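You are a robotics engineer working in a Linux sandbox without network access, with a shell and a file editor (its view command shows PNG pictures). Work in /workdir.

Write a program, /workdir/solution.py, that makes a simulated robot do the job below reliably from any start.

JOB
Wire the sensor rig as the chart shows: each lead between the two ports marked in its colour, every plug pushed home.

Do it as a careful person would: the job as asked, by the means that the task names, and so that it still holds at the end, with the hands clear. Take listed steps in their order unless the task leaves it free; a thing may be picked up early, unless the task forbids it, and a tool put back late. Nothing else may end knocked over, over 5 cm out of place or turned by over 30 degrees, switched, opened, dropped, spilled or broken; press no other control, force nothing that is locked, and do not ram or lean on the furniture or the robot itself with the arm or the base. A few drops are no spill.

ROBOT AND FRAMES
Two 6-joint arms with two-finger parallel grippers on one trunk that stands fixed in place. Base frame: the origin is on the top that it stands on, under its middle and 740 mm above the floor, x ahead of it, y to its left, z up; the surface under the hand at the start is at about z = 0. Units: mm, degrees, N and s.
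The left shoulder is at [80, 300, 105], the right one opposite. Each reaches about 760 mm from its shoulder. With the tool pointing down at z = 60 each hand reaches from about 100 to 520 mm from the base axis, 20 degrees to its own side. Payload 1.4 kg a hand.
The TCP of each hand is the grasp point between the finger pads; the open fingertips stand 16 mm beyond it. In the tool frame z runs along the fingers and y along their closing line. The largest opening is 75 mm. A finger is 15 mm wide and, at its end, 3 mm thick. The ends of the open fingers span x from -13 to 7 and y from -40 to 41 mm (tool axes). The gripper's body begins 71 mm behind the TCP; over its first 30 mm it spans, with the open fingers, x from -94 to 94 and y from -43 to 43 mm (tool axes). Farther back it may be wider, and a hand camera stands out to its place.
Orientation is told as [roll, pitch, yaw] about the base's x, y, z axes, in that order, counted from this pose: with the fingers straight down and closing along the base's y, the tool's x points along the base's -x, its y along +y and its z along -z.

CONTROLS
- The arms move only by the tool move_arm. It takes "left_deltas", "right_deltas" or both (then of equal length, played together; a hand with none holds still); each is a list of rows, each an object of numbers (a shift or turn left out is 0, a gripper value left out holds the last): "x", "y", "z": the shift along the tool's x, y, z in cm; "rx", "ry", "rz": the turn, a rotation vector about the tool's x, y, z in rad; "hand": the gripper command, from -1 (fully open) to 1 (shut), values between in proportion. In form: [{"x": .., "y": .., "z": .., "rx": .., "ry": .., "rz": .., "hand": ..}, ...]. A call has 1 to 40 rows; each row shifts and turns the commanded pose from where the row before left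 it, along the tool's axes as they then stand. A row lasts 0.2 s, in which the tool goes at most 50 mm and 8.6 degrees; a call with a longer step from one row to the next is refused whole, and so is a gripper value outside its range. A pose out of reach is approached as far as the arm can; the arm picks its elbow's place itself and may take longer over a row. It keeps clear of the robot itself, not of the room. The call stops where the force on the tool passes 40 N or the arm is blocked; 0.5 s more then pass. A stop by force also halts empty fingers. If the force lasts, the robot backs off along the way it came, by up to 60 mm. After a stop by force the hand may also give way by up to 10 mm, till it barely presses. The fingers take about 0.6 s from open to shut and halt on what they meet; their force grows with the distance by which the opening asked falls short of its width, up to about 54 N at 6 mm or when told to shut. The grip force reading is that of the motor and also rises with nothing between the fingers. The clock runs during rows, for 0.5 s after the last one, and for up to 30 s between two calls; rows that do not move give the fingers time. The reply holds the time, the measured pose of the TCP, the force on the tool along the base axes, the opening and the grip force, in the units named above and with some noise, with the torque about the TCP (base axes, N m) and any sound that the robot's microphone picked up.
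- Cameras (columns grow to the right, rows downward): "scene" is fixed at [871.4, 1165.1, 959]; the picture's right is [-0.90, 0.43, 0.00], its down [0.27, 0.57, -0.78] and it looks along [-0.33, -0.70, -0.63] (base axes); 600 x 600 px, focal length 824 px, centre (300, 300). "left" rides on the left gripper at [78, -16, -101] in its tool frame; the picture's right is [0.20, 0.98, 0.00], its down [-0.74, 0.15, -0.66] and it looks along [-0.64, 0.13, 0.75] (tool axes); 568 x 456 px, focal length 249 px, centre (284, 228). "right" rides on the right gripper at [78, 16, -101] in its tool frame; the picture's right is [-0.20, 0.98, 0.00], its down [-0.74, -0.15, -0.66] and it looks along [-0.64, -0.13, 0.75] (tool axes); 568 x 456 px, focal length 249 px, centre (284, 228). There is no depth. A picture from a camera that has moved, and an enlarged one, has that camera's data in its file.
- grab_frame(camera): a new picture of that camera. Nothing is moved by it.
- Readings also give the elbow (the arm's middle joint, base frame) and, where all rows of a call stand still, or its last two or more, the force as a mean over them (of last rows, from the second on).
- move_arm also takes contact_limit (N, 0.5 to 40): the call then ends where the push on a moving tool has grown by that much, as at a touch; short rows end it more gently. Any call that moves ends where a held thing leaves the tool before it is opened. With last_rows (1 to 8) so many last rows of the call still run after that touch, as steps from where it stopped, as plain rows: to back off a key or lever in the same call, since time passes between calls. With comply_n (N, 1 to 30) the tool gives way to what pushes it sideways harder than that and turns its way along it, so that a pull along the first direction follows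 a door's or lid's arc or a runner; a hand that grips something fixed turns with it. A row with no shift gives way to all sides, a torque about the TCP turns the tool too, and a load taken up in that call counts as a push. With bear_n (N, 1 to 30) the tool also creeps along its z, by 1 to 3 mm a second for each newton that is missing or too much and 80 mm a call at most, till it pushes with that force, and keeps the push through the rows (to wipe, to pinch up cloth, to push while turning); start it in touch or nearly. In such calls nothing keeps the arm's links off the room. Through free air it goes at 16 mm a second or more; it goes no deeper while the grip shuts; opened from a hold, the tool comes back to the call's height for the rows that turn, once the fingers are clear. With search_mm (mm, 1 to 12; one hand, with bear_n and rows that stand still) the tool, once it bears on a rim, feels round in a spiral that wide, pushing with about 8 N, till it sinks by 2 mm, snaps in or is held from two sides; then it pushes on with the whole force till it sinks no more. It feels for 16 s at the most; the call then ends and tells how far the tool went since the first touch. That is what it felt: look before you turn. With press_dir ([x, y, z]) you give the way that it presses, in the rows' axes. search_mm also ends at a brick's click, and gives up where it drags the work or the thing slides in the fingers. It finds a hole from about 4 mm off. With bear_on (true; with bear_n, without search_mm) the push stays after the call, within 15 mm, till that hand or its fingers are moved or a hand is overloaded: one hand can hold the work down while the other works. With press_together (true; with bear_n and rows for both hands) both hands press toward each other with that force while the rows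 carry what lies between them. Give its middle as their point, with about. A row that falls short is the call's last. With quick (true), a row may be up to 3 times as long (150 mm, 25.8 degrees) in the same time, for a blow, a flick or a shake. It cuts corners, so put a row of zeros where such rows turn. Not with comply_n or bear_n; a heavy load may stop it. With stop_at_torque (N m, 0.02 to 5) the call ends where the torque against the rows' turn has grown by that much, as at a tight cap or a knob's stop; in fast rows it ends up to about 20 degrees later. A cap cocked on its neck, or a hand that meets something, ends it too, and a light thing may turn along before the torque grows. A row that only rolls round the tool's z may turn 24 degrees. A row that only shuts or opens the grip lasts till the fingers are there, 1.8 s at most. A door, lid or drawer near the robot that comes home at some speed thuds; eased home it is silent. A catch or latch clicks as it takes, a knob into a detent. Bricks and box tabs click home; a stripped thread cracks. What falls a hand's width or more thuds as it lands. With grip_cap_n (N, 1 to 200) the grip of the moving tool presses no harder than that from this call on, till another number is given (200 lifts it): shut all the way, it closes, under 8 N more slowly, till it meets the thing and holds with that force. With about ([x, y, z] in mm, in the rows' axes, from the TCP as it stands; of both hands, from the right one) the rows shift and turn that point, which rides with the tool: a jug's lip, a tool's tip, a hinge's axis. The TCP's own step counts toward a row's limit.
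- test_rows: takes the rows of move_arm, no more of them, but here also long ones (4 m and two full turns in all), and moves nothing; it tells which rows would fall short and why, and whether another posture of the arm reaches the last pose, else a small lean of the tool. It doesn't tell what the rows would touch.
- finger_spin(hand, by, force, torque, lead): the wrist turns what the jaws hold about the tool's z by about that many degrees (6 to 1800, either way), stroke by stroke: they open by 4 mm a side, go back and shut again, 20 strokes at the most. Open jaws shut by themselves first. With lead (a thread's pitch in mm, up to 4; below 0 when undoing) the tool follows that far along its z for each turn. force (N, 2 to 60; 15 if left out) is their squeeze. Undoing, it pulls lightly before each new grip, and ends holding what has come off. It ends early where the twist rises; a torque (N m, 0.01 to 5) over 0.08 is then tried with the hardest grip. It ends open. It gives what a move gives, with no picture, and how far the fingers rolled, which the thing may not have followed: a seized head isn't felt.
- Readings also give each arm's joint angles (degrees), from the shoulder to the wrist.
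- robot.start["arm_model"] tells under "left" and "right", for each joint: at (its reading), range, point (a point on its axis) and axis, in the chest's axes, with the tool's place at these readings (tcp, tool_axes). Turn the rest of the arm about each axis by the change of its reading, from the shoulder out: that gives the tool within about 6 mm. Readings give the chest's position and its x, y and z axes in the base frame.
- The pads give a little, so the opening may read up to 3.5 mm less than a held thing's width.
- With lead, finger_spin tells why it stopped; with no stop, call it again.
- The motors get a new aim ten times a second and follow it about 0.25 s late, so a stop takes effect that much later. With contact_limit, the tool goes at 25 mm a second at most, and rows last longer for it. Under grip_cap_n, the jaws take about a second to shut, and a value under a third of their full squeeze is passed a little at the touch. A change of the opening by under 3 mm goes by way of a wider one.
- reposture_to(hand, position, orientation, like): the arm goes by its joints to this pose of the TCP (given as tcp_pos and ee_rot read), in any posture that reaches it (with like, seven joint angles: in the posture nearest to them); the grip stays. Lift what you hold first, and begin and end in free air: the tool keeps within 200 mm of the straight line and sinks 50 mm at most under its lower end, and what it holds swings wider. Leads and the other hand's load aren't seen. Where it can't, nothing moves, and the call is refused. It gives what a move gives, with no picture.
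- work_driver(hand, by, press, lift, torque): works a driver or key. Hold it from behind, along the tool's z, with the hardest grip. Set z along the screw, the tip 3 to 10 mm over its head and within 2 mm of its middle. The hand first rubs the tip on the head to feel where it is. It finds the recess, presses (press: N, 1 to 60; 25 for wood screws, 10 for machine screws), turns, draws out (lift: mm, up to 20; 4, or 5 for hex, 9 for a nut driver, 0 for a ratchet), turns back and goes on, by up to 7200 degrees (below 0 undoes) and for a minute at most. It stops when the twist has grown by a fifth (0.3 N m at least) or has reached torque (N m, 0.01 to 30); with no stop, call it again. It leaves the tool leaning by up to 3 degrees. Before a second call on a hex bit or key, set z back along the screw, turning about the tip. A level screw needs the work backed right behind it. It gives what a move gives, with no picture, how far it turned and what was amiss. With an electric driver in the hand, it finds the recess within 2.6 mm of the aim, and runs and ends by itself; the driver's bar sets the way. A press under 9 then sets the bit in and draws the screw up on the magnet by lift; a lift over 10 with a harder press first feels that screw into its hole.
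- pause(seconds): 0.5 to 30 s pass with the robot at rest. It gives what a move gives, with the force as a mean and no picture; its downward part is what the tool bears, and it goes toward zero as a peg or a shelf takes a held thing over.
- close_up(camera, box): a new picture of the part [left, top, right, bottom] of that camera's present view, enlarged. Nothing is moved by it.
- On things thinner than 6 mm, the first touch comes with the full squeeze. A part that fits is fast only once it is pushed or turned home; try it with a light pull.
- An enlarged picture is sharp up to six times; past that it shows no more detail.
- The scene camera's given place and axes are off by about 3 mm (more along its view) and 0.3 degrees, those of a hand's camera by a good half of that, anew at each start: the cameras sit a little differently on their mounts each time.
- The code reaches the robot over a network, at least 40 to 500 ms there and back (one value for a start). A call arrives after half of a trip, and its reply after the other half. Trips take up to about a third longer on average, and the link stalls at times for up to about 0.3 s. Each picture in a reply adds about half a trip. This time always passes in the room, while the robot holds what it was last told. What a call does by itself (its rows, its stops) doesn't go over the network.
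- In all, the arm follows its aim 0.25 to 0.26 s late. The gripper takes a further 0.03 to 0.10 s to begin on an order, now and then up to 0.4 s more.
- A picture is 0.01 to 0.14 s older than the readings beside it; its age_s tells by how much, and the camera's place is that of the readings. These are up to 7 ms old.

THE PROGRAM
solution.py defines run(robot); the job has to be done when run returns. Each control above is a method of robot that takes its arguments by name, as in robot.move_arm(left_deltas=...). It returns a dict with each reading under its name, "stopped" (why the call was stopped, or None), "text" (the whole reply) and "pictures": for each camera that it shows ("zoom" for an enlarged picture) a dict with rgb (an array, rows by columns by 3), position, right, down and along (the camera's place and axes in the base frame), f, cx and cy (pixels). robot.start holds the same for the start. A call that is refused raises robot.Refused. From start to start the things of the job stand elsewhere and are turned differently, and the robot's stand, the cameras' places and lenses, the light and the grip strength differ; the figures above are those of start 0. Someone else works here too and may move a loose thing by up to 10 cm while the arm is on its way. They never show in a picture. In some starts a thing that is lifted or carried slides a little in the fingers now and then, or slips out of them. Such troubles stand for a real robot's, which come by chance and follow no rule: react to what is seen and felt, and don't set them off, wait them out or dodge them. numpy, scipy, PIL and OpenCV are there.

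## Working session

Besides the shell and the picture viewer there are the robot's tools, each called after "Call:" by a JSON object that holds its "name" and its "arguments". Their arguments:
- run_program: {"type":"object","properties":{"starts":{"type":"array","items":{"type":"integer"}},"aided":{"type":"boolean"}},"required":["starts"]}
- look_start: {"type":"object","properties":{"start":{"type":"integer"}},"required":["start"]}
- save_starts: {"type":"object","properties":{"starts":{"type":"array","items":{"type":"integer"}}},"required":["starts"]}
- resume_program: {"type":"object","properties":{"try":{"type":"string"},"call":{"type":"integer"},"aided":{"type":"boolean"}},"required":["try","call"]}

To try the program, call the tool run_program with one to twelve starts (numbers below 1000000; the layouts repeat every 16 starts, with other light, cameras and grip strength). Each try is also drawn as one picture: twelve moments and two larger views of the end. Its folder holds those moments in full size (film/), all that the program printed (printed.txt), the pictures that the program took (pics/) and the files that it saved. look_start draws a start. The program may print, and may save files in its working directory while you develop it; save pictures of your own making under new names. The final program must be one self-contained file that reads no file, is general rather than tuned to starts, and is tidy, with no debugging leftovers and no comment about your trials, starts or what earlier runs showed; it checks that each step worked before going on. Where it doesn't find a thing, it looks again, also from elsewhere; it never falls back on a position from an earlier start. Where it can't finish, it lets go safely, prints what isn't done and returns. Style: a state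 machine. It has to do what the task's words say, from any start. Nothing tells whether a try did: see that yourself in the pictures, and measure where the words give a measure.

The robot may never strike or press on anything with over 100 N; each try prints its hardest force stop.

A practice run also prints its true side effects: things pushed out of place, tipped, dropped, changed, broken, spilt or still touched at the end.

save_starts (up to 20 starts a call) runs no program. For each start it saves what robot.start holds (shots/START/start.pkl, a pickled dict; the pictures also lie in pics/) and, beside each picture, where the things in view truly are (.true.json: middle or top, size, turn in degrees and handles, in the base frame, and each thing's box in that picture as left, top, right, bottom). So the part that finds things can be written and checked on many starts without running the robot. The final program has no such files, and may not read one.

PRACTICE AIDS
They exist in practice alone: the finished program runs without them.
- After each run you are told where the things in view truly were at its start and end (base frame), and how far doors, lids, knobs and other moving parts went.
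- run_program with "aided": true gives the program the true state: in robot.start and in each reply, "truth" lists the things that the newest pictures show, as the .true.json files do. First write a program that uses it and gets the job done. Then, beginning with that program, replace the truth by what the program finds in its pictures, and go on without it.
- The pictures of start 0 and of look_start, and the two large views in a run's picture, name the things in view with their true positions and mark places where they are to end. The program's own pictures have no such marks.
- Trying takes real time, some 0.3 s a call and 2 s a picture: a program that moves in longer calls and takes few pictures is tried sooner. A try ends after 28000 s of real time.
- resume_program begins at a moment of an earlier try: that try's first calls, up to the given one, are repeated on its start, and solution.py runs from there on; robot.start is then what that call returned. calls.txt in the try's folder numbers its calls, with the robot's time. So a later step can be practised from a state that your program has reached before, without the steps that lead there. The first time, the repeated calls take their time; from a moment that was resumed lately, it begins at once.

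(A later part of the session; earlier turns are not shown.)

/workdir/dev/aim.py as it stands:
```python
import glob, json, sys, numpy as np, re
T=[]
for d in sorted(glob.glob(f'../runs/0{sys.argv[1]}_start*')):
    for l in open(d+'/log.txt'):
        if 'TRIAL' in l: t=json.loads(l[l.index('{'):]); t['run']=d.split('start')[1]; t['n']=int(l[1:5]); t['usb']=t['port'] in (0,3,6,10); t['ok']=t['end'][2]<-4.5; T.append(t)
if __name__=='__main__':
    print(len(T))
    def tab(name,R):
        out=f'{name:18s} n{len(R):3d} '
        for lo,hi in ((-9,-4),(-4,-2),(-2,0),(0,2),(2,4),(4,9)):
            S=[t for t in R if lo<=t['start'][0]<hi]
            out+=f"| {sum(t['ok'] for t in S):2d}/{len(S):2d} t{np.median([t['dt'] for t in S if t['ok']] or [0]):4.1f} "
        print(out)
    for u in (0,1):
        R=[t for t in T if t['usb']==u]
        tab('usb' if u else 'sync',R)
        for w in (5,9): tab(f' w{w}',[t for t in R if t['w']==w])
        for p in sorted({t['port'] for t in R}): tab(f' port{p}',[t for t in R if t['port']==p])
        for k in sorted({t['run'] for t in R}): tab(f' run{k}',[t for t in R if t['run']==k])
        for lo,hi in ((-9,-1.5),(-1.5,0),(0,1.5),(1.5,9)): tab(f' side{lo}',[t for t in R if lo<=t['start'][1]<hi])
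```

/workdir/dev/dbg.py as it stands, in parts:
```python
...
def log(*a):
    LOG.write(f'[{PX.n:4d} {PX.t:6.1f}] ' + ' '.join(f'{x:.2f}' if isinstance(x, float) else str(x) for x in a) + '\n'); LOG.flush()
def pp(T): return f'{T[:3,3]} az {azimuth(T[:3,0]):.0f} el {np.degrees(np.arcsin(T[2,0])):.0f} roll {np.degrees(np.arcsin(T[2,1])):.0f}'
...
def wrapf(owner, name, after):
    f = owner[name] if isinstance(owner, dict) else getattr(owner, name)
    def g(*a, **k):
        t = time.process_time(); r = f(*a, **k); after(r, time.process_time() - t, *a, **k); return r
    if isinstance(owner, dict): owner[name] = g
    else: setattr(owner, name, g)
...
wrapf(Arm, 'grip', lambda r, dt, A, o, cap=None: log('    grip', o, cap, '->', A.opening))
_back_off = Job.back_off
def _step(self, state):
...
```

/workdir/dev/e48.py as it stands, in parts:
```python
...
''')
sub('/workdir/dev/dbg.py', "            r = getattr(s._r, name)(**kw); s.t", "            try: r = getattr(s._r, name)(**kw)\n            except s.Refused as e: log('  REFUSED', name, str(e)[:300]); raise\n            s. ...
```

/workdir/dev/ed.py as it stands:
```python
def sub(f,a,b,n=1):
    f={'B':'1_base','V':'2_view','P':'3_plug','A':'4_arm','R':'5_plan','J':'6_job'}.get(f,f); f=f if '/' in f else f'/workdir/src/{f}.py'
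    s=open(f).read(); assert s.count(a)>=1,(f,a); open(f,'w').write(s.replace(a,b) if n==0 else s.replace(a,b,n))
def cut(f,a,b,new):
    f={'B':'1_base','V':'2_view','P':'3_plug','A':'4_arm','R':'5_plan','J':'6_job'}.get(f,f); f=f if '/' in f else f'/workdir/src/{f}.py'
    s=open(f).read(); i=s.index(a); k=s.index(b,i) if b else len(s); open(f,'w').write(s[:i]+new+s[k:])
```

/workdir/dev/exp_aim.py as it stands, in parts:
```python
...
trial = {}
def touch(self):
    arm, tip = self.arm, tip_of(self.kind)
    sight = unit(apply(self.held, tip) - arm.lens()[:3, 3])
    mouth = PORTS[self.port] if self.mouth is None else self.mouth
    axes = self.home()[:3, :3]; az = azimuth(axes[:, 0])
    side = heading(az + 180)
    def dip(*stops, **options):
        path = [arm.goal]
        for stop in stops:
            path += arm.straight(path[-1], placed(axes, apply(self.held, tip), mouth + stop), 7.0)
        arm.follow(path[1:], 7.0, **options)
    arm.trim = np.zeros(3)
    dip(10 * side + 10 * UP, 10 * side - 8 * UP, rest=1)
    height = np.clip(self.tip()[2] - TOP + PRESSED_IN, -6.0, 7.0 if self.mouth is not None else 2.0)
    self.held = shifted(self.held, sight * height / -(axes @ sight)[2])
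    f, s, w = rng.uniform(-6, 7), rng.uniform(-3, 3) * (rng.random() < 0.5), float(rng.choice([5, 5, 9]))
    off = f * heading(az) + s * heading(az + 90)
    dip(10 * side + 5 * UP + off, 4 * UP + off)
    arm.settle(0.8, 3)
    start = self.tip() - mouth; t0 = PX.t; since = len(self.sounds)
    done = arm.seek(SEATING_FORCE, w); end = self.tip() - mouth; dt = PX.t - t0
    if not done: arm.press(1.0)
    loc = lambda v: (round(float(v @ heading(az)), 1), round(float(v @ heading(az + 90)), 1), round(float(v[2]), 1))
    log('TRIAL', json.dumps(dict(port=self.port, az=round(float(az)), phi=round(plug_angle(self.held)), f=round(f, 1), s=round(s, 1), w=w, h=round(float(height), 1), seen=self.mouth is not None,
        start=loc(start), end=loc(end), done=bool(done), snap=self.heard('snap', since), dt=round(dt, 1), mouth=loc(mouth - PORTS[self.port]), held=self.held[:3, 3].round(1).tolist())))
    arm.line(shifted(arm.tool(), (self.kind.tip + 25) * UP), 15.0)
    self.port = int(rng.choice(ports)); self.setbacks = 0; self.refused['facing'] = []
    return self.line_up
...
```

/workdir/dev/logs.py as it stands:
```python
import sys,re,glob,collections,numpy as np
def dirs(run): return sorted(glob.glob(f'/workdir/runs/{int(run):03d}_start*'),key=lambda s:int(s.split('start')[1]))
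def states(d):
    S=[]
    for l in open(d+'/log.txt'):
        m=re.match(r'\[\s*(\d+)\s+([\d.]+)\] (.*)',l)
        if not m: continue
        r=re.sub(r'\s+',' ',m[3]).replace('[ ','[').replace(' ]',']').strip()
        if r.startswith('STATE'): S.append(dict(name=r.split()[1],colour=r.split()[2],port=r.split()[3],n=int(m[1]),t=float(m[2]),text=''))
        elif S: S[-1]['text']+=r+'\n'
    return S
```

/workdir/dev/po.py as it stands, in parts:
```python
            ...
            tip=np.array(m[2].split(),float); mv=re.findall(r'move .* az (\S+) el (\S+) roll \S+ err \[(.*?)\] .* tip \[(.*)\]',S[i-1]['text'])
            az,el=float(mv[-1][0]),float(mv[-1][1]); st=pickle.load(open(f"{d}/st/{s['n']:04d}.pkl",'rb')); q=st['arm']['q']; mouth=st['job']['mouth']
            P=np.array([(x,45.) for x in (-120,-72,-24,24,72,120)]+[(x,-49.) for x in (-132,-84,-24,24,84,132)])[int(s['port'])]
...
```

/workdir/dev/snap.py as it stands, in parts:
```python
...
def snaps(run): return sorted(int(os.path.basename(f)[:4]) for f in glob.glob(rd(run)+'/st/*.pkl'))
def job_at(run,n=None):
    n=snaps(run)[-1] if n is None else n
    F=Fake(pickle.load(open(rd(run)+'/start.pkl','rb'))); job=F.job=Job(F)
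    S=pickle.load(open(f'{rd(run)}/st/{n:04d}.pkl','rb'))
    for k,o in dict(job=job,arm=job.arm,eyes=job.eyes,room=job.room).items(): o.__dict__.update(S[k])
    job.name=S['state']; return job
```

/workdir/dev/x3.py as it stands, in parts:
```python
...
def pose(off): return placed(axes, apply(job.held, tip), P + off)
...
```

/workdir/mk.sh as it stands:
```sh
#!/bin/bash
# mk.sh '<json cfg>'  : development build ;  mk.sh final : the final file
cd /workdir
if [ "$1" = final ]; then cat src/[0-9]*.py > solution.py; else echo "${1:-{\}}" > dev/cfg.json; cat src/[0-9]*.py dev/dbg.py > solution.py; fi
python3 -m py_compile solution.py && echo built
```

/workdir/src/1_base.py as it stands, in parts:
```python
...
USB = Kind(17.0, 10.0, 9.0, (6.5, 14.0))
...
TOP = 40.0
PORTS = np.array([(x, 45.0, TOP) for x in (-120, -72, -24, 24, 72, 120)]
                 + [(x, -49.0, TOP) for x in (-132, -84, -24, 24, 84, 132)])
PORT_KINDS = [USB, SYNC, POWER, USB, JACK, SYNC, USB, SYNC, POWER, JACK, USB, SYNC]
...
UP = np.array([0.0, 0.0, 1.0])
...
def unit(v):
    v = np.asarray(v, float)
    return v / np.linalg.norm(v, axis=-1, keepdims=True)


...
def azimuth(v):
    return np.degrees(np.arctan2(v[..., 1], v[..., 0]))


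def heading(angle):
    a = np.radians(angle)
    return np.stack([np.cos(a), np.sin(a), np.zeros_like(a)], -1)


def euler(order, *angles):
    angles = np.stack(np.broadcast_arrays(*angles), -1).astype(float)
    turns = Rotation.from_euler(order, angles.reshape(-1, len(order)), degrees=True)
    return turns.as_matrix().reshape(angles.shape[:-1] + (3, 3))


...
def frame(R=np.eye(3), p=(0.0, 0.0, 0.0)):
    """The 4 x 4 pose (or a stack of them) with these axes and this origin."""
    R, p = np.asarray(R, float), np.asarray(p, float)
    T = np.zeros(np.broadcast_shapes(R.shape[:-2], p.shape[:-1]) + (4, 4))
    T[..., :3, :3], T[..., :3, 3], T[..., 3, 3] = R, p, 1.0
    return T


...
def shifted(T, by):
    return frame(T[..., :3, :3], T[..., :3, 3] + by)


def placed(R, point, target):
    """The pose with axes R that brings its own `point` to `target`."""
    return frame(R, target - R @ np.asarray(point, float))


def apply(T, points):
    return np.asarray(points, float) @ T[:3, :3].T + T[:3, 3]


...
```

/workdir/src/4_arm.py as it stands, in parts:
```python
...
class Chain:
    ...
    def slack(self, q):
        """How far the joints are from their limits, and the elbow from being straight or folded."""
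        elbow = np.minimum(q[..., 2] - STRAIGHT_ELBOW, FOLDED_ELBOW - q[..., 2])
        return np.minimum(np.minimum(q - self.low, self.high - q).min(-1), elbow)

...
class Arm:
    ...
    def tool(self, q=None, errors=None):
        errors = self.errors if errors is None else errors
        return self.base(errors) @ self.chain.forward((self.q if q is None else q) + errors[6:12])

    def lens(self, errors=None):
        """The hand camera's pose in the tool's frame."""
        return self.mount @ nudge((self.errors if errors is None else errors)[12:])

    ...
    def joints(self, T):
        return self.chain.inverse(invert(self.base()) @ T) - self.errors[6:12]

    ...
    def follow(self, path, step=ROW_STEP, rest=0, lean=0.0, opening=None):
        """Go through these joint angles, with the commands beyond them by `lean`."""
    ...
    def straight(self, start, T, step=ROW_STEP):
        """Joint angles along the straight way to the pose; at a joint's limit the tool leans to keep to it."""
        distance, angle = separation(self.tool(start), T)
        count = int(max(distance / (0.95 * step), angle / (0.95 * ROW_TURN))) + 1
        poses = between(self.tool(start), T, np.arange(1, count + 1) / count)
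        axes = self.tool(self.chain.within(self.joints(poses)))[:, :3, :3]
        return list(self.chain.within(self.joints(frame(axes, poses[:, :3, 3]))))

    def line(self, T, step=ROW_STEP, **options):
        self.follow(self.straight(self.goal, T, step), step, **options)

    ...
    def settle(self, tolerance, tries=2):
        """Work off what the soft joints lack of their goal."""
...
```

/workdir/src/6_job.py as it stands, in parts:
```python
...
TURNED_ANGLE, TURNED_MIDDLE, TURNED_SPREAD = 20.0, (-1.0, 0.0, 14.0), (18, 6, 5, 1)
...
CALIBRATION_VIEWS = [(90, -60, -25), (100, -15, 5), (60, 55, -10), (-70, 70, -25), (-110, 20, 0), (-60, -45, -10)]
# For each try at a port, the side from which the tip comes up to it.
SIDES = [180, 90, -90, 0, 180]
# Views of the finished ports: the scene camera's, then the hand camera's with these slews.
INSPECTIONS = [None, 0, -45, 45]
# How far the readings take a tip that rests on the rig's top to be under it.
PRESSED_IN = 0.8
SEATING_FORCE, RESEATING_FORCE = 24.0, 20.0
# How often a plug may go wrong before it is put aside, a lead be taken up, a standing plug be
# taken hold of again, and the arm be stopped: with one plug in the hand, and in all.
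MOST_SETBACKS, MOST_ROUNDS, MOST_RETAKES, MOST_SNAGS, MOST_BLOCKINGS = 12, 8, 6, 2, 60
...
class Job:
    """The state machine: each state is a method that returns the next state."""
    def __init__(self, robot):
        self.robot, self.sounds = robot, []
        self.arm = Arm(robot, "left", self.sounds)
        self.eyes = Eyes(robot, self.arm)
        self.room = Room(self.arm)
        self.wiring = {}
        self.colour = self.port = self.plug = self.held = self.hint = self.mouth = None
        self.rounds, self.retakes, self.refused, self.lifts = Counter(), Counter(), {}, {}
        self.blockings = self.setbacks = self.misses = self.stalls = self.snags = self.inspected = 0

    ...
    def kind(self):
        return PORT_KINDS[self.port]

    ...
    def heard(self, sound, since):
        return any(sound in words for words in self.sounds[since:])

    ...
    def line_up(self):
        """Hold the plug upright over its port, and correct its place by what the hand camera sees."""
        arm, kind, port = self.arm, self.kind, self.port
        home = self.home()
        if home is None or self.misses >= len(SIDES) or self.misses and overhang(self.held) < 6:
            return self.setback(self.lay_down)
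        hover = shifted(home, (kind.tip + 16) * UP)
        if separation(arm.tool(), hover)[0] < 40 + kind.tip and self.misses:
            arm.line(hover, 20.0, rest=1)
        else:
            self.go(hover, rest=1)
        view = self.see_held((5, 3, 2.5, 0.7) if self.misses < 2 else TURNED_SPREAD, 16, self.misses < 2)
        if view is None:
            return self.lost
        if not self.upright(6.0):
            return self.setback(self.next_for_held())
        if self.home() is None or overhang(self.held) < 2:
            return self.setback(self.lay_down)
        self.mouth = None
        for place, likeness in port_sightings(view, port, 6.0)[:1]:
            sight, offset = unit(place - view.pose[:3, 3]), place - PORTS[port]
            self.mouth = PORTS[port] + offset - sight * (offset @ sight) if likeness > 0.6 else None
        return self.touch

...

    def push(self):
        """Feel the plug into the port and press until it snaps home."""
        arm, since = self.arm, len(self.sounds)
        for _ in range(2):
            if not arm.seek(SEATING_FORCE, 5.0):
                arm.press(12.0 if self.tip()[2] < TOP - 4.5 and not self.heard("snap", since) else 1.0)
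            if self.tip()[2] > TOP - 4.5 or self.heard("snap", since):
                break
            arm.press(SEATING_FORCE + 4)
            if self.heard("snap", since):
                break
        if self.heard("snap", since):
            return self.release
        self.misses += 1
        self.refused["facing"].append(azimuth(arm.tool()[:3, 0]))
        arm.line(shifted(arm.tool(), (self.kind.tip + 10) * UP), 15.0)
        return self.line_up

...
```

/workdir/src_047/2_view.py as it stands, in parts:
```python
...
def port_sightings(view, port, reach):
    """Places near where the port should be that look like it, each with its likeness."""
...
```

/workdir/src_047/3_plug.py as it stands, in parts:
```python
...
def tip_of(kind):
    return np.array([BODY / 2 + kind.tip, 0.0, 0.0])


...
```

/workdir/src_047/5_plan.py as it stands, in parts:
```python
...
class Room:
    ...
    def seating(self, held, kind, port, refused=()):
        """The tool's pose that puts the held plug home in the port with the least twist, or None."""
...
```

View /workdir/v/a.png

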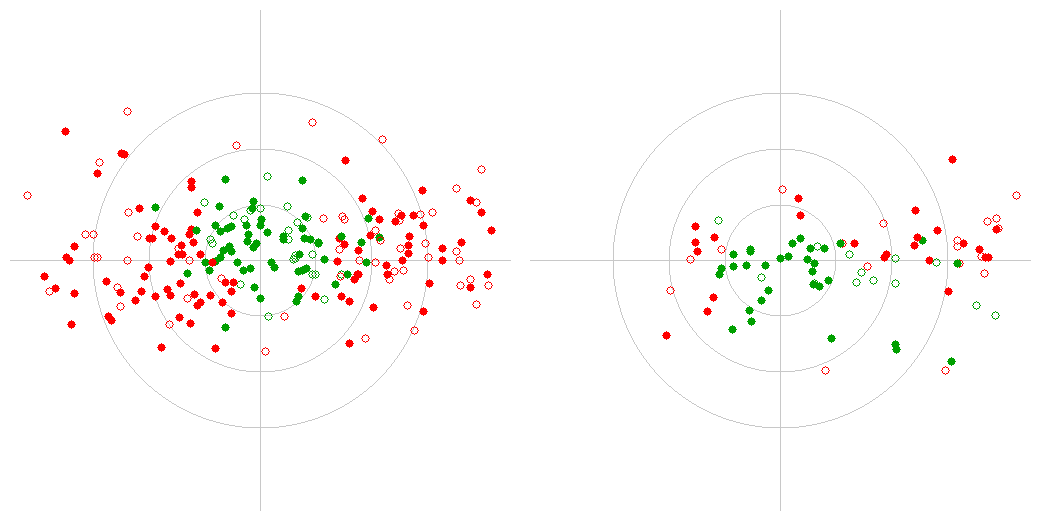

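```bash
cd /workdir/dev && python3 - 48 <<'EOF'
from aim import *
for u in (0,1):
    R=[t for t in T if t['usb']==u]
    D=np.array([np.array(t['start'][:2])-[t['f'],t['s']] for t in R]); print(u,D.mean(0).round(2),D.std(0).round(2),np.mean([t['start'][2] for t in R]))
    for p in sorted({t['port'] for t in R}):
        D=np.array([np.array(t['start'][:2])-[t['f'],t['s']] for t in R if t['port']==p]); print('  ',p,D.mean(0).round(2),D.std(0).round(2), np.unique([t['az']//20*20 for t in R if t['port']==p]))
    E={k:np.mean([s['end'][:2] for s in R if s['run']==k and s['ok']],0) for k in {t['run'] for t in R}}
    C=np.array([np.array([t['f'],t['s']])-E[t['run']] for t in R]); y=np.array([t['ok'] for t in R])
    best=sorted(((-np.sum((2*y-1)*(np.linalg.norm(C-[a,b],axis=1)<r)),a,b,r) for a in np.arange(-2,2.1,.25) for b in np.arange(-2,2.1,.25) for r in (2.25,2.5,2.75,3,3.25)))[:6]; print([tuple(map(float,b)) for b in best])
EOF
```

```text
0 [-0.07  0.25] [0.53 0.62] 3.6855263157894735
   1 [-0.35  0.25] [0.49 0.71] [-180 -160 -140  180]
   5 [0.05 0.37] [0.49 0.6 ] [-180 -160 -140  180]
   7 [-0.15  0.08] [0.47 0.61] [-180 -160 -140]
   11 [0.04 0.22] [0.58 0.51] [-180 -160 -140  180]
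[(-56.0, 0.5, 0.75, 2.25), (-55.0, 0.5, 0.5, 2.25), (-55.0, 0.75, 0.75, 2.5), (-55.0, 0.75, 1.0, 2.5), (-54.0, 0.25, 0.75, 2.5), (-54.0, 0.5, 0.0, 2.5)]
1 [ 0.7  -0.32] [0.84 0.71] 4.118181818181818
   0 [ 0.81 -0.37] [0.8  0.95] [0]
   3 [ 0.63 -0.36] [0.65 0.67] [  0 180]
   6 [ 0.95 -0.32] [1.03 0.62] [0]
   10 [ 0.33 -0.22] [0.56 0.54] [  0 180]
[(-31.0, -0.75, -0.5, 2.5), (-30.0, -0.75, -1.0, 2.75), (-30.0, -0.75, -0.75, 2.5), (-30.0, -0.75, -0.25, 2.5), (-30.0, -0.5, 0.25, 2.75), (-30.0, -0.5, 0.25, 3.0)]
```

```bash
cd /workdir/dev && cat > e49.py <<'EOF'
from ed import *
sub('J', '''# For each try at a port, the side from which the tip comes up to it.
SIDES = [180, 90, -90, 0, 180]
''', '''# For each try at a port, the side from which the tip comes up to it.
SIDES = [180, 90, -90, 0, 180]
# Ahead of and to the left of a port: where the readings put the tip of a round and of a flat plug
# that is home, and how the aim is varied from miss to miss.
LANDINGS = np.array([(1.0, -0.1, 0), (-0.6, -0.3, 0)])
NUDGES = np.array([(0, 0, 0), (0, 0, 0), (2.5, 0, 0), (-2.5, 0, 0), (0, 2.5, 0), (0, -2.5, 0), (4.5, 0, 0)])
# How far the soft arm lets a tip slide when it begins to push.
SLIDE = np.array([0.5, 0.5, 0.0])
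''')
sub('J', '''self.colour = self.port = self.plug = self.held = self.hint = self.mouth = None
''', '''self.colour = self.port = self.plug = self.held = self.hint = self.mouth = None
        self.sighted, self.strays = False, []
''')
cut('J', "        self.mouth = None\n        for place, likeness", "        return self.touch", '''        self.mouth, self.sighted = PORTS[port], False
        for place, likeness in port_sightings(view, port, 6.0)[:1]:
            if likeness > 0.6:
                sight, offset = unit(place - view.pose[:3, 3]), place - PORTS[port]
                self.mouth, self.sighted = PORTS[port] + offset - sight * (offset @ sight), True
''')
cut('J', "    def touch(self):", "    def push(self):", '''    def landing(self):
        """Where the readings will put the tip, as seen from the port: the plugs so far tell how they stray."""
        return LANDINGS[int(self.kind is USB)] + np.sum(self.strays, 0) / (len(self.strays) + 0.7)

    def touch(self):
        """Touch the top beside the port, which tells how far from the camera the tip is; then aim."""
        arm, tip = self.arm, tip_of(self.kind)
        sight = unit(apply(self.held, tip) - arm.lens()[:3, 3])
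        axes = self.home()[:3, :3]
        side = heading(azimuth(axes[:, 0]) + SIDES[self.misses])
        nudged = self.landing() + NUDGES[len(self.refused["facing"]) % len(NUDGES)]
        aim = euler("Z", azimuth(axes[:, 0])) @ nudged - SLIDE

        def dip(*stops, **options):
            path = [arm.goal]
            for stop in stops:
                path += arm.straight(path[-1], placed(axes, apply(self.held, tip), self.mouth + stop), 7.0)
            arm.follow(path[1:], 7.0, **options)

        arm.trim = np.zeros(3)
        dip(10 * side + 10 * UP, 10 * side - 8 * UP, rest=1)
        height = np.clip(self.tip()[2] - TOP + PRESSED_IN, -6.0, 7.0 if self.sighted else 2.0)
        self.held = shifted(self.held, sight * height / -(axes @ sight)[2])
        dip(10 * side + 5 * UP, *[3 * UP - 7 * side] * (self.misses > 0), aim + 4 * UP)
        arm.settle(0.8, 3)
        return self.push

''')
cut('J', '''        if self.heard("snap", since):
            return self.release
        self.misses += 1''', "        arm.line(shifted(arm.tool(), (self.kind.tip + 10)", '''        facing = azimuth(arm.tool()[:3, 0])
        if self.heard("snap", since):
            landed = euler("Z", -facing) @ (self.tip() - self.mouth) * [1, 1, 0]
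            self.strays.append(np.clip(landed - LANDINGS[int(self.kind is USB)], -3.5, 3.5))
            return self.release
        self.misses += 1
        self.refused["facing"].append(facing)
''')
sub('/workdir/dev/dbg.py', "_back_off = Job.back_off", "wrapf(Job, 'landing', lambda r, dt, j: log('    landing', r[:2]))\n_back_off = Job.back_off")
sub('/workdir/dev/po.py', "mouth=st['job']['mouth']", "mouth=st['job']['mouth'] if st['job'].get('sighted',True) else None")
EOF
python3 e49.py && cd .. && ./mk.sh '{}' && cd dev && cat > t_reach.py <<'EOF'
from snap import *
job=job_at('47_99',snaps('47_99')[40]); job.strays=[]; A=job.arm
for port in (0,1,6,5,11,10):
    for ang in (5,20):
        held=frame(euler('Y',ang-90),TURNED_MIDDLE); job.room.standing={}
        home=job.room.seating(held,PORT_KINDS[port],port)
        if home is None: print(port,ang,None); continue
        out=[]
        for h in (0,20,45,70):
            T=shifted(home,h*UP); q=A.straight(A.joints(home),T)[-1]; out.append(f'{job.room.slack(T):.0f} '+pp(A.tool(q)))
        print(port,ang,' | '.join(out))
EOF
python3 t_reach.py
```

```text
built
0 5 8 [-118.   45.   69.] az 0 el -5 roll 0 | 3 [-118.   45.   89.] az 0 el -5 roll 0 | -4 [-118.   45.  114.] az 0 el -8 roll -4 | -18 [-118.   45.  139.] az 3 el -17 roll -14
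0 20 25 [-114.   45.   68.] az 0 el -20 roll -0 | 20 [-114.   45.   88.] az 0 el -20 roll -0 | 15 [-114.   45.  113.] az 0 el -20 roll -0 | 8 [-114.   45.  138.] az 0 el -20 roll -0
1 5 5 [-74.  45.  69.] az -172 el -5 roll -0 | 5 [-74.  45.  89.] az -172 el -5 roll -0 | 2 [-74.  45. 114.] az -172 el -5 roll -0 | -5 [-74.  45. 139.] az -173 el -3 roll 5
1 20 17 [-76.  41.  68.] az -135 el -20 roll -0 | 12 [-76.  41.  88.] az -135 el -20 roll -0 | 6 [-76.  41. 113.] az -135 el -20 roll -0 | 0 [-76.  41. 138.] az -135 el -20 roll 0
6 5 19 [-130.  -49.   69.] az 0 el -5 roll 0 | 14 [-130.  -49.   89.] az 0 el -5 roll 0 | 8 [-130.  -49.  114.] az 0 el -5 roll 0 | 2 [-130.  -49.  139.] az 0 el -5 roll 0
6 20 34 [-126.  -49.   68.] az 0 el -20 roll -0 | 30 [-126.  -49.   88.] az 0 el -20 roll -0 | 25 [-126.  -49.  113.] az 0 el -20 roll -0 | 19 [-126.  -49.  138.] az 0 el -20 roll -0
5 5 19 [118.  45.  69.] az -180 el -5 roll -0 | 15 [118.  45.  89.] az -180 el -5 roll -0 | 9 [118.  45. 114.] az -180 el -5 roll -0 | 4 [118.  45. 139.] az -180 el -5 roll -0
5 20 18 [114.  44.  68.] az -172 el -20 roll -0 | 14 [114.  44.  88.] az -172 el -20 roll -0 | 8 [114.  44. 113.] az -172 el -20 roll -0 | 3 [114.  44. 138.] az -172 el -20 roll -0
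11 5 22 [130. -49.  69.] az -180 el -5 roll -0 | 18 [130. -49.  89.] az -180 el -5 roll -0 | 12 [130. -49. 114.] az -180 el -5 roll -0 | 6 [130. -49. 139.] az -180 el -5 roll -0
11 20 17 [126. -49.  68.] az -180 el -20 roll -0 | 14 [126. -49.  88.] az -180 el -20 roll -0 | 8 [126. -49. 113.] az -180 el -20 roll -0 | 2 [126. -49. 138.] az -180 el -20 roll -0
10 5 18 [ 82. -49.  69.] az -180 el -5 roll -0 | 17 [ 82. -49.  89.] az -180 el -5 roll -0 | 11 [ 82. -49. 114.] az -180 el -5 roll -0 | 5 [ 82. -49. 139.] az -180 el -5 roll -0
10 20 6 [ 78. -49.  68.] az -180 el -20 roll -0 | 6 [ 78. -49.  88.] az -180 el -20 roll -0 | 5 [ 78. -49. 113.] az -180 el -20 roll -0 | -1 [ 78. -49. 138.] az 179 el -19 roll 1
```

Call:
{"name": "run_program", "arguments": {"starts": [114,115,116,117,118,119,120,121,122,123,125,127], "aided": true}}

```text
start 114: the program ran to its end; ended at 1143 s after 660 calls; force stops 0; side effects: none; picture: runs/049_start114/film.png
truly, at the start (base frame, mm): blue lead middle [447.0, 497.0, 3.0]; blue plug middle [351.0, 429.0, 5.0], turned -45.0 degrees; blue plug middle [379.0, 401.0, 5.0], turned -45.0 degrees; yellow lead middle [610.0, 438.0, 3.0]; yellow plug middle [525.0, 354.0, 6.0], turned -36.0 degrees; yellow plug middle [557.0, 330.0, 6.0], turned -36.0 degrees; red lead middle [684.0, 408.0, 3.0]; red plug middle [610.0, 316.0, 6.0], turned -29.0 degrees; red plug middle [644.0, 296.0, 6.0], turned -29.0 degrees; green lead middle [11.0, 127.0, 3.0]; green plug middle [119.0, 195.0, 7.0], turned -67.0 degrees; green plug middle [135.0, 158.0, 7.0], turned -67.0 degrees; purple lead middle [111.0, -49.0, 3.0]; purple plug middle [197.0, 32.0, 5.0], turned -56.0 degrees; purple plug middle [219.0, -1.0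, 5.0], turned -56.0 degrees; orange lead middle [190.0, -115.0, 3.0]
truly, at the end (base frame, mm): blue lead middle [451.0, 228.0, 77.0]; blue plug middle [388.0, 145.0, 56.0], turned -45.0 degrees; blue plug middle [431.0, 322.0, 56.0], turned -45.0 degrees; yellow lead middle [465.0, 287.0, 50.0]; yellow plug middle [397.0, 287.0, 53.0], turned -90.0 degrees; yellow plug middle [455.0, 212.0, 53.0], turned -38.0 degrees; red lead middle [419.0, 246.0, 53.0]; red plug middle [355.0, 245.0, 55.0], turned 146.0 degrees; red plug middle [421.0, 178.0, 56.0], turned 146.0 degrees; green lead middle [347.0, 106.0, 65.0]; green plug middle [353.0, 110.0, 45.0], turned -6.0 degrees; green plug middle [321.0, 210.0, 45.0], turned -22.0 degrees; purple lead middle [412.0, 207.0, 71.0]; purple plug middle [489.0, 246.0, 56.0], turned 134.0 degrees; purple plug middle [279.0, 168.0, 56.0], turned 134.0 degrees; orange lead middle [295.0, 119.0, 50.0]
plugs 12 popped 0 rounds 12 sim 1143s real 2725s cpu 105s

start 115: the program ran to its end; ended at 1171 s after 740 calls; force stops 0; side effects: none; picture: runs/049_start115/film.png
truly, at the start (base frame, mm): blue lead middle [506.0, 504.0, 3.0]; blue plug middle [397.0, 461.0, 5.0], turned -59.0 degrees; blue plug middle [417.0, 427.0, 5.0], turned -59.0 degrees; yellow lead middle [644.0, 488.0, 3.0]; yellow plug middle [564.0, 399.0, 6.0], turned -33.0 degrees; yellow plug middle [597.0, 378.0, 6.0], turned -33.0 degrees; red lead middle [700.0, 371.0, 3.0]; red plug middle [595.0, 317.0, 6.0], turned -53.0 degrees; red plug middle [619.0, 285.0, 6.0], turned -53.0 degrees; green lead middle [18.0, 22.0, 3.0]; green plug middle [89.0, 128.0, 7.0], turned -43.0 degrees; green plug middle [118.0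, 101.0, 7.0], turned -43.0 degrees; purple lead middle [140.0, -52.0, 3.0]; purple plug middle [232.0, 21.0, 5.0], turned -62.0 degrees; purple plug middle [251.0, -15.0, 5.0], turned -62.0 degrees; orange lead middle [292.0, -188.0, 3.0]
truly, at the end (base frame, mm): blue lead middle [454.0, 231.0, 76.0]; blue plug middle [387.0, 145.0, 56.0], turned -45.0 degrees; blue plug middle [430.0, 320.0, 56.0], turned -45.0 degrees; yellow lead middle [461.0, 287.0, 49.0]; yellow plug middle [455.0, 212.0, 53.0], turned -87.0 degrees; yellow plug middle [397.0, 287.0, 54.0], turned -21.0 degrees; red lead middle [362.0, 190.0, 52.0]; red plug middle [355.0, 245.0, 55.0], turned -130.0 degrees; red plug middle [421.0, 178.0, 56.0], turned -55.0 degrees; green lead middle [310.0, 110.0, 67.0]; green plug middle [353.0, 110.0, 45.0], turned -6.0 degrees; green plug middle [321.0, 211.0, 45.0], turned -61.0 degrees; purple lead middle [410.0, 225.0, 67.0]; purple plug middle [488.0, 246.0, 56.0], turned -44.0 degrees; purple plug middle [280.0, 168.0, 56.0], turned -45.0 degrees; orange lead middle [284.0, 128.0, 81.0]
plugs 12 popped 0 rounds 12 sim 1171s real 2785s cpu 117s

start 116: the program ran to its end; ended at 1108 s after 784 calls; force stops 0; side effects: none; picture: runs/049_start116/film.png
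truly, at the start (base frame, mm): blue lead middle [643.0, 517.0, 4.0]; blue plug middle [534.0, 474.0, 5.0], turned -58.0 degrees; blue plug middle [551.0, 449.0, 5.0], turned -66.0 degrees; yellow lead middle [627.0, 467.0, 4.0]; yellow plug middle [543.0, 390.0, 6.0], turned 126.0 degrees; yellow plug middle [564.0, 365.0, 6.0], turned 149.0 degrees; red lead middle [697.0, 418.0, 3.0]; red plug middle [644.0, 312.0, 6.0], turned -15.0 degrees; red plug middle [683.0, 302.0, 6.0], turned -16.0 degrees; green lead middle [40.0, -16.0, 3.0]; green plug middle [127.0, 78.0, 7.0], turned -52.0 degrees; green plug middle [152.0, 46.0, 7.0], turned -52.0 degrees; purple lead middle [129.0, -79.0, 3.0]; purple plug middle [199.0, 16.0, 5.0], turned -46.0 degrees; purple plug middle [227.0, -13.0, 5.0], turned -46.0 degrees; orange lead middle [240.0, -155.0, 3.0]
truly, at the end (base frame, mm): blue lead middle [390.0, 203.0, 66.0]; blue plug middle [431.0, 321.0, 56.0], turned -45.0 degrees; blue plug middle [388.0, 144.0, 56.0], turned -46.0 degrees; yellow lead middle [463.0, 298.0, 53.0]; yellow plug middle [455.0, 212.0, 53.0], turned 175.0 degrees; yellow plug middle [397.0, 287.0, 53.0], turned 156.0 degrees; red lead middle [359.0, 223.0, 63.0]; red plug middle [355.0, 245.0, 55.0], turned -112.0 degrees; red plug middle [422.0, 178.0, 55.0], turned -58.0 degrees; green lead middle [275.0, 131.0, 65.0]; green plug middle [321.0, 211.0, 45.0], turned -24.0 degrees; green plug middle [353.0, 110.0, 45.0], turned -61.0 degrees; purple lead middle [411.0, 182.0, 67.0]; purple plug middle [489.0, 246.0, 56.0], turned 134.0 degrees; purple plug middle [279.0, 169.0, 57.0], turned -44.0 degrees; orange lead middle [278.0, 125.0, 75.0]
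plugs 12 popped 0 rounds 13 sim 1108s real 2800s cpu 128s

start 117: the program ran to its end; ended at 1590 s after 945 calls; force stops 0; side effects: none; picture: runs/049_start117/film.png
truly, at the start (base frame, mm): blue lead middle [518.0, 460.0, 3.0]; blue plug middle [416.0, 402.0, 5.0], turned -51.0 degrees; blue plug middle [442.0, 371.0, 5.0], turned -51.0 degrees; yellow lead middle [579.0, 368.0, 3.0]; yellow plug middle [473.0, 312.0, 6.0], turned -53.0 degrees; yellow plug middle [497.0, 280.0, 6.0], turned -53.0 degrees; red lead middle [634.0, 315.0, 3.0]; red plug middle [531.0, 257.0, 6.0], turned -51.0 degrees; red plug middle [556.0, 226.0, 6.0], turned -51.0 degrees; green lead middle [-22.0, -8.0, 3.0]; purple lead middle [85.0, -138.0, 3.0]; purple plug middle [181.0, -70.0, 5.0], turned -64.0 degrees; purple plug middle [198.0, -106.0, 5.0], turned -64.0 degrees; orange lead middle [165.0, -280.0, 3.0]; orange plug middle [220.0, -173.0, 6.0], turned -37.0 degrees; orange plug middle [252.0, -198.0, 6.0], turned -37.0 degrees
truly, at the end (base frame, mm): blue lead middle [353.0, 146.0, 74.0]; blue plug middle [317.0, 73.0, 56.0], turned -45.0 degrees; blue plug middle [360.0, 251.0, 56.0], turned -45.0 degrees; yellow lead middle [323.0, 156.0, 74.0]; yellow plug middle [326.0, 217.0, 54.0], turned 156.0 degrees; yellow plug middle [385.0, 141.0, 54.0], turned -43.0 degrees; red lead middle [292.0, 121.0, 48.0]; red plug middle [285.0, 174.0, 55.0], turned -125.0 degrees; red plug middle [350.0, 107.0, 56.0], turned -23.0 degrees; green lead middle [227.0, 61.0, 54.0]; green plug middle [283.0, 40.0, 45.0], turned -22.0 degrees; green plug middle [250.0, 140.0, 45.0], turned -72.0 degrees; purple lead middle [335.0, 136.0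, 100.0]; purple plug middle [418.0, 176.0, 56.0], turned 135.0 degrees; purple plug middle [207.0, 98.0, 56.0], turned 136.0 degrees; orange lead middle [241.0, 32.0, 61.0]
plugs 12 popped 0 rounds 12 sim 1590s real 4164s cpu 149s

start 118: the program ran to its end; ended at 1337 s after 724 calls; force stops 0; side effects: none; picture: runs/049_start118/film.png
truly, at the start (base frame, mm): blue lead middle [395.0, 432.0, 3.0]; blue plug middle [290.0, 378.0, 5.0], turned -53.0 degrees; blue plug middle [314.0, 346.0, 5.0], turned -53.0 degrees; yellow lead middle [565.0, 406.0, 3.0]; yellow plug middle [470.0, 324.0, 6.0], turned -44.0 degrees; yellow plug middle [503.0, 310.0, 6.0], turned -46.0 degrees; red lead middle [624.0, 333.0, 4.0]; red plug middle [546.0, 247.0, 6.0], turned 135.0 degrees; red plug middle [575.0, 231.0, 6.0], turned 162.0 degrees; green lead middle [-40.0, 20.0, 3.0]; green plug middle [44.0, 117.0, 7.0], turned -50.0 degrees; green plug middle [70.0, 86.0, 7.0], turned -50.0 degrees; purple lead middle [104.0, -164.0, 4.0]; purple plug middle [166.0, -65.0, 5.0], turned -40.0 degrees; purple plug middle [196.0, -91.0, 5.0], turned -44.0 degrees; orange lead middle [117.0, -217.0, 3.0]
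truly, at the end (base frame, mm): blue lead middle [383.0, 145.0, 62.0]; blue plug middle [316.0, 74.0, 56.0], turned -45.0 degrees; blue plug middle [361.0, 251.0, 56.0], turned -45.0 degrees; yellow lead middle [381.0, 227.0, 51.0]; yellow plug middle [384.0, 141.0, 53.0], turned -112.0 degrees; yellow plug middle [327.0, 216.0, 53.0], turned -39.0 degrees; red lead middle [362.0, 178.0, 61.0]; red plug middle [284.0, 174.0, 56.0], turned 73.0 degrees; red plug middle [350.0, 108.0, 56.0], turned 144.0 degrees; green lead middle [232.0, 50.0, 57.0]; green plug middle [283.0, 40.0, 45.0], turned 2.0 degrees; green plug middle [250.0, 140.0, 45.0], turned -41.0 degrees; purple lead middle [319.0, 164.0, 79.0]; purple plug middle [419.0, 176.0, 56.0], turned -45.0 degrees; purple plug middle [209.0, 98.0, 56.0], turned -44.0 degrees; orange lead middle [223.0, 0.0, 78.0]
plugs 12 popped 0 rounds 12 sim 1337s real 3312s cpu 111s

start 119: the program ran to its end; ended at 1145 s after 707 calls; force stops 0; side effects: none; picture: runs/049_start119/film.png
truly, at the start (base frame, mm): blue lead middle [491.0, 529.0, 3.0]; blue plug middle [398.0, 458.0, 5.0], turned -43.0 degrees; blue plug middle [427.0, 431.0, 5.0], turned -43.0 degrees; yellow lead middle [649.0, 465.0, 3.0]; yellow plug middle [558.0, 387.0, 6.0], turned -40.0 degrees; yellow plug middle [588.0, 362.0, 6.0], turned -40.0 degrees; red lead middle [713.0, 397.0, 3.0]; red plug middle [615.0, 331.0, 6.0], turned -46.0 degrees; red plug middle [642.0, 302.0, 6.0], turned -46.0 degrees; green lead middle [70.0, -28.0, 3.0]; green plug middle [129.0, 85.0, 7.0], turned -37.0 degrees; green plug middle [162.0, 62.0, 7.0], turned -37.0 degrees; purple lead middle [188.0, -102.0, 3.0];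 purple plug middle [248.0, -1.0, 5.0], turned -41.0 degrees; purple plug middle [278.0, -28.0, 5.0], turned -41.0 degrees; orange lead middle [260.0, -204.0, 3.0]
truly, at the end (base frame, mm): blue lead middle [458.0, 214.0, 73.0]; blue plug middle [387.0, 145.0, 56.0], turned -45.0 degrees; blue plug middle [431.0, 321.0, 56.0], turned -47.0 degrees; yellow lead middle [462.0, 286.0, 53.0]; yellow plug middle [455.0, 212.0, 53.0], turned -125.0 degrees; yellow plug middle [397.0, 287.0, 53.0], turned -30.0 degrees; red lead middle [364.0, 189.0, 51.0]; red plug middle [356.0, 245.0, 56.0], turned -156.0 degrees; red plug middle [421.0, 178.0, 56.0], turned -54.0 degrees; green lead middle [284.0, 119.0, 65.0]; green plug middle [321.0, 211.0, 45.0], turned -11.0 degrees; green plug middle [353.0, 110.0, 46.0], turned -61.0 degrees; purple lead middle [403.0, 233.0, 91.0]; purple plug middle [489.0, 246.0, 56.0], turned 136.0 degrees; purple plug middle [279.0, 168.0, 56.0], turned -44.0 degrees; orange lead middle [289.0, 128.0, 96.0]
plugs 12 popped 0 rounds 12 sim 1144s real 2586s cpu 109s

start 120: the program ran to its end; ended at 2553 s after 1415 calls; force stops 0; side effects: none; picture: runs/049_start120/film.png
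truly, at the start (base frame, mm): blue lead middle [542.0, 431.0, 4.0]; blue plug middle [431.0, 391.0, 5.0], turned -60.0 degrees; blue plug middle [451.0, 357.0, 5.0], turned -59.0 degrees; yellow lead middle [566.0, 382.0, 4.0]; yellow plug middle [473.0, 310.0, 6.0], turned -43.0 degrees; yellow plug middle [498.0, 280.0, 6.0], turned -42.0 degrees; red lead middle [657.0, 275.0, 3.0]; red plug middle [549.0, 229.0, 6.0], turned -57.0 degrees; green lead middle [-35.0, 55.0, 3.0]; green plug middle [28.0, 166.0, 7.0], turned -39.0 degrees; green plug middle [60.0, 141.0, 7.0], turned -39.0 degrees; purple lead middle [47.0, -132.0, 4.0]; purple plug middle [124.0, -34.0, 5.0], turned -45.0 degrees; purple plug middle [141.0, -76.0, 5.0], turned -42.0 degrees; orange lead middle [54.0, -193.0, 4.0]; orange plug middle [144.0, -138.0, 6.0], turned -80.0 degrees
truly, at the end (base frame, mm): blue lead middle [316.0, 148.0, 72.0]; blue plug middle [362.0, 249.0, 57.0], turned 134.0 degrees; blue plug middle [316.0, 73.0, 56.0], turned -45.0 degrees; yellow lead middle [388.0, 204.0, 80.0]; yellow plug middle [327.0, 216.0, 53.0], turned -88.0 degrees; yellow plug middle [384.0, 142.0, 53.0], turned 50.0 degrees; red lead middle [377.0, 129.0, 69.0]; red plug middle [285.0, 174.0, 56.0], turned -166.0 degrees; red plug middle [350.0, 107.0, 55.0], turned -143.0 degrees; green lead middle [285.0, 98.0, 75.0]; green plug middle [283.0, 40.0, 45.0], turned -18.0 degrees; green plug middle [250.0, 140.0, 45.0], turned -41.0 degrees; purple lead middle [347.0, 127.0, 62.0]; purple plug middle [209.0, 97.0, 56.0], turned 136.0 degrees; purple plug middle [419.0, 176.0, 56.0], turned 136.0 degrees; orange lead middle [183.0, 14.0, 62.0]
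plugs 12 popped 0 rounds 16 sim 2553s real 6181s cpu 240s

start 121: the program ran to its end; ended at 2106 s after 1127 calls; force stops 2, the hardest at 44 N; side effects: none; picture: runs/049_start121/film.png
truly, at the start (base frame, mm): blue lead middle [551.0, 544.0, 3.0]; blue plug middle [461.0, 469.0, 5.0], turned -41.0 degrees; blue plug middle [491.0, 443.0, 5.0], turned -41.0 degrees; yellow lead middle [692.0, 438.0, 3.0]; yellow plug middle [575.0, 409.0, 6.0], turned -70.0 degrees; yellow plug middle [592.0, 374.0, 6.0], turned -63.0 degrees; red lead middle [647.0, 333.0, 4.0]; red plug middle [613.0, 218.0, 6.0], turned -10.0 degrees; red plug middle [651.0, 217.0, 6.0], turned -4.0 degrees; green lead middle [85.0, -49.0, 4.0]; green plug middle [108.0, 77.0, 7.0], turned -19.0 degrees; green plug middle [145.0, 63.0, 7.0], turned -20.0 degrees; purple lead middle [114.0, -99.0, 4.0]; purple plug middle [175.0, 1.0, 5.0], turned -41.0 degrees; purple plug middle [205.0, -25.0, 5.0], turned -41.0 degrees; orange lead middle [198.0, -123.0, 3.0]
truly, at the end (base frame, mm): blue lead middle [443.0, 230.0, 73.0]; blue plug middle [387.0, 145.0, 56.0], turned 136.0 degrees; blue plug middle [431.0, 320.0, 56.0], turned 135.0 degrees; yellow lead middle [354.0, 242.0, 57.0]; yellow plug middle [398.0, 287.0, 53.0], turned -95.0 degrees; yellow plug middle [455.0, 212.0, 53.0], turned -18.0 degrees; red lead middle [328.0, 195.0, 61.0]; red plug middle [355.0, 244.0, 56.0], turned -142.0 degrees; green lead middle [282.0, 138.0, 59.0]; green plug middle [321.0, 211.0, 45.0], turned 4.0 degrees; green plug middle [354.0, 110.0, 45.0], turned -39.0 degrees; purple lead middle [361.0, 240.0, 74.0]; purple plug middle [279.0, 168.0, 56.0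], turned 136.0 degrees; purple plug middle [489.0, 246.0, 56.0], turned 135.0 degrees; orange lead middle [243.0, 110.0, 51.0]; orange plug middle [244.0, 134.0, 53.0], turned 100.0 degrees
plugs 12 popped 0 rounds 15 sim 2105s real 5188s cpu 200s

start 122: the program ran to its end; ended at 1344 s after 880 calls; force stops 1, the hardest at 40 N; side effects: none; picture: runs/049_start122/film.png
truly, at the start (base frame, mm): blue lead middle [560.0, 509.0, 3.0]; blue plug middle [478.0, 426.0, 5.0], turned -35.0 degrees; blue plug middle [510.0, 403.0, 5.0], turned -35.0 degrees; yellow lead middle [634.0, 461.0, 3.0]; yellow plug middle [544.0, 381.0, 6.0], turned -39.0 degrees; yellow plug middle [575.0, 356.0, 6.0], turned -39.0 degrees; red lead middle [721.0, 377.0, 3.0]; red plug middle [611.0, 334.0, 6.0], turned -59.0 degrees; red plug middle [632.0, 300.0, 6.0], turned -59.0 degrees; green lead middle [7.0, 42.0, 3.0]; green plug middle [121.0, 99.0, 7.0], turned -72.0 degrees; green plug middle [133.0, 61.0, 7.0], turned -72.0 degrees; purple lead middle [194.0, -105.0, 3.0]; purple plug middle [247.0, 0.0, 5.0], turned -36.0 degrees; purple plug middle [279.0, -24.0, 5.0], turned -36.0 degrees; orange lead middle [305.0, -140.0, 3.0]
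truly, at the end (base frame, mm): blue lead middle [453.0, 220.0, 73.0]; blue plug middle [387.0, 145.0, 56.0], turned -45.0 degrees; blue plug middle [431.0, 321.0, 56.0], turned -46.0 degrees; yellow lead middle [430.0, 300.0, 49.0]; yellow plug middle [455.0, 212.0, 53.0], turned 50.0 degrees; red lead middle [338.0, 192.0, 67.0]; red plug middle [356.0, 245.0, 56.0], turned 148.0 degrees; red plug middle [421.0, 177.0, 56.0], turned -52.0 degrees; green lead middle [276.0, 131.0, 64.0]; green plug middle [321.0, 211.0, 45.0], turned -15.0 degrees; green plug middle [353.0, 110.0, 45.0], turned -79.0 degrees; purple lead middle [408.0, 193.0, 64.0]; purple plug middle [488.0, 245.0, 56.0], turned 135.0 degrees; purple plug middle [279.0, 168.0, 56.0], turned -46.0 degrees; orange lead middle [280.0, 115.0, 87.0]; orange plug middle [245.0, 135.0, 53.0], turned 51.0 degrees
plugs 12 popped 0 rounds 12 sim 1344s real 3447s cpu 134s

start 123: the program ran to its end; ended at 1504 s after 906 calls; force stops 0; side effects: none; picture: runs/049_start123/film.png
truly, at the start (base frame, mm): blue lead middle [452.0, 424.0, 3.0]; blue plug middle [336.0, 410.0, 5.0], turned -73.0 degrees; blue plug middle [347.0, 371.0, 5.0], turned -73.0 degrees; yellow lead middle [536.0, 377.0, 3.0]; yellow plug middle [445.0, 299.0, 6.0], turned -40.0 degrees; yellow plug middle [476.0, 273.0, 6.0], turned -40.0 degrees; red lead middle [638.0, 251.0, 3.0]; red plug middle [522.0, 228.0, 6.0], turned -69.0 degrees; red plug middle [537.0, 191.0, 6.0], turned -69.0 degrees; green lead middle [-19.0, 58.0, 3.0]; green plug middle [72.0, 148.0, 7.0], turned -54.0 degrees; green plug middle [96.0, 115.0, 7.0], turned -54.0 degrees; purple lead middle [32.0, -129.0, 3.0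]; purple plug middle [124.0, -54.0, 5.0], turned -61.0 degrees; purple plug middle [143.0, -89.0, 5.0], turned -61.0 degrees; orange lead middle [104.0, -217.0, 3.0]
truly, at the end (base frame, mm): blue lead middle [387.0, 139.0, 67.0]; blue plug middle [361.0, 251.0, 56.0], turned 136.0 degrees; blue plug middle [317.0, 74.0, 56.0], turned 135.0 degrees; yellow lead middle [401.0, 219.0, 56.0]; yellow plug middle [384.0, 142.0, 53.0], turned -128.0 degrees; yellow plug middle [327.0, 216.0, 53.0], turned -54.0 degrees; red lead middle [291.0, 136.0, 54.0]; red plug middle [284.0, 174.0, 55.0], turned -144.0 degrees; red plug middle [350.0, 107.0, 56.0], turned -40.0 degrees; green lead middle [225.0, 55.0, 58.0]; green plug middle [283.0, 40.0, 45.0], turned 2.0 degrees; green plug middle [250.0, 140.0, 45.0], turned -53.0 degrees; purple lead middle [335.0, 122.0, 61.0]; purple plug middle [417.0, 175.0, 56.0], turned 135.0 degrees; purple plug middle [207.0, 98.0, 56.0], turned -45.0 degrees; orange lead middle [179.0, 31.0, 60.0]
plugs 12 popped 0 rounds 13 sim 1504s real 3476s cpu 157s

start 125: the program ran to its end; ended at 1465 s after 915 calls; force stops 0; side effects: none; picture: runs/049_start125/film.png
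truly, at the start (base frame, mm): blue lead middle [501.0, 535.0, 3.0]; blue plug middle [408.0, 464.0, 5.0], turned -43.0 degrees; blue plug middle [437.0, 436.0, 5.0], turned -43.0 degrees; yellow lead middle [641.0, 487.0, 3.0]; yellow plug middle [556.0, 402.0, 6.0], turned -36.0 degrees; yellow plug middle [588.0, 379.0, 6.0], turned -35.0 degrees; red lead middle [674.0, 298.0, 3.0]; red plug middle [638.0, 186.0, 6.0], turned -8.0 degrees; red plug middle [677.0, 180.0, 6.0], turned -8.0 degrees; green lead middle [14.0, 56.0, 3.0]; green plug middle [99.0, 151.0, 7.0], turned -51.0 degrees; green plug middle [124.0, 120.0, 7.0], turned -50.0 degrees; purple lead middle [114.0, -65.0, 3.0]; purple plug middle [197.0, 19.0, 5.0], turned -54.0 degrees; purple plug middle [220.0, -14.0, 5.0], turned -54.0 degrees; orange lead middle [166.0, -130.0, 3.0]
truly, at the end (base frame, mm): blue lead middle [458.0, 231.0, 74.0]; blue plug middle [431.0, 321.0, 56.0], turned -45.0 degrees; blue plug middle [390.0, 144.0, 56.0], turned -45.0 degrees; yellow lead middle [470.0, 290.0, 54.0]; yellow plug middle [397.0, 287.0, 53.0], turned -89.0 degrees; yellow plug middle [455.0, 212.0, 53.0], turned -10.0 degrees; red lead middle [448.0, 205.0, 65.0]; red plug middle [421.0, 179.0, 55.0], turned -151.0 degrees; red plug middle [355.0, 245.0, 55.0], turned 180.0 degrees; green lead middle [345.0, 132.0, 68.0]; green plug middle [354.0, 110.0, 46.0], turned -100.0 degrees; green plug middle [321.0, 211.0, 45.0], turned -148.0 degrees; purple lead middle [373.0, 266.0, 94.0]; purple plug middle [276.0, 171.0, 57.0], turned -45.0 degrees; purple plug middle [490.0, 247.0, 56.0], turned -45.0 degrees; orange lead middle [292.0, 135.0, 50.0]
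plugs 12 popped 0 rounds 17 sim 1465s real 3369s cpu 157s

start 127: the program ran to its end; ended at 1181 s after 688 calls; force stops 0; side effects: none; picture: runs/049_start127/film.png
truly, at the start (base frame, mm): blue lead middle [390.0, 510.0, 3.0]; blue plug middle [318.0, 417.0, 5.0], turned -28.0 degrees; blue plug middle [353.0, 399.0, 5.0], turned -28.0 degrees; yellow lead middle [578.0, 382.0, 3.0]; yellow plug middle [477.0, 317.0, 6.0], turned -48.0 degrees; yellow plug middle [504.0, 287.0, 6.0], turned -48.0 degrees; red lead middle [645.0, 346.0, 3.0]; red plug middle [544.0, 283.0, 6.0], turned -48.0 degrees; red plug middle [571.0, 254.0, 6.0], turned -48.0 degrees; green lead middle [-68.0, 78.0, 3.0]; green plug middle [26.0, 165.0, 7.0], turned -56.0 degrees; green plug middle [48.0, 131.0, 7.0], turned -56.0 degrees; purple lead middle [14.0, -126.0, 3.0]; purple plug middle [108.0, -55.0, 5.0], turned -63.0 degrees; purple plug middle [126.0, -90.0, 5.0], turned -63.0 degrees; orange lead middle [243.0, -290.0, 3.0]
truly, at the end (base frame, mm): blue lead middle [381.0, 146.0, 67.0]; blue plug middle [316.0, 74.0, 56.0], turned -45.0 degrees; blue plug middle [360.0, 250.0, 56.0], turned -46.0 degrees; yellow lead middle [333.0, 162.0, 51.0]; yellow plug middle [327.0, 217.0, 53.0], turned -132.0 degrees; yellow plug middle [385.0, 141.0, 53.0], turned -49.0 degrees; red lead middle [371.0, 184.0, 61.0]; red plug middle [285.0, 174.0, 55.0], turned -119.0 degrees; red plug middle [350.0, 108.0, 56.0], turned -36.0 degrees; green lead middle [242.0, 41.0, 62.0]; green plug middle [283.0, 40.0, 45.0], turned 0.0 degrees; green plug middle [250.0, 140.0, 45.0], turned -59.0 degrees; purple lead middle [332.0, 89.0, 71.0];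 purple plug middle [418.0, 175.0, 56.0], turned -46.0 degrees; purple plug middle [208.0, 98.0, 56.0], turned 135.0 degrees; orange lead middle [203.0, 30.0, 67.0]
plugs 12 popped 0 rounds 12 sim 1181s real 2615s cpu 113s
```

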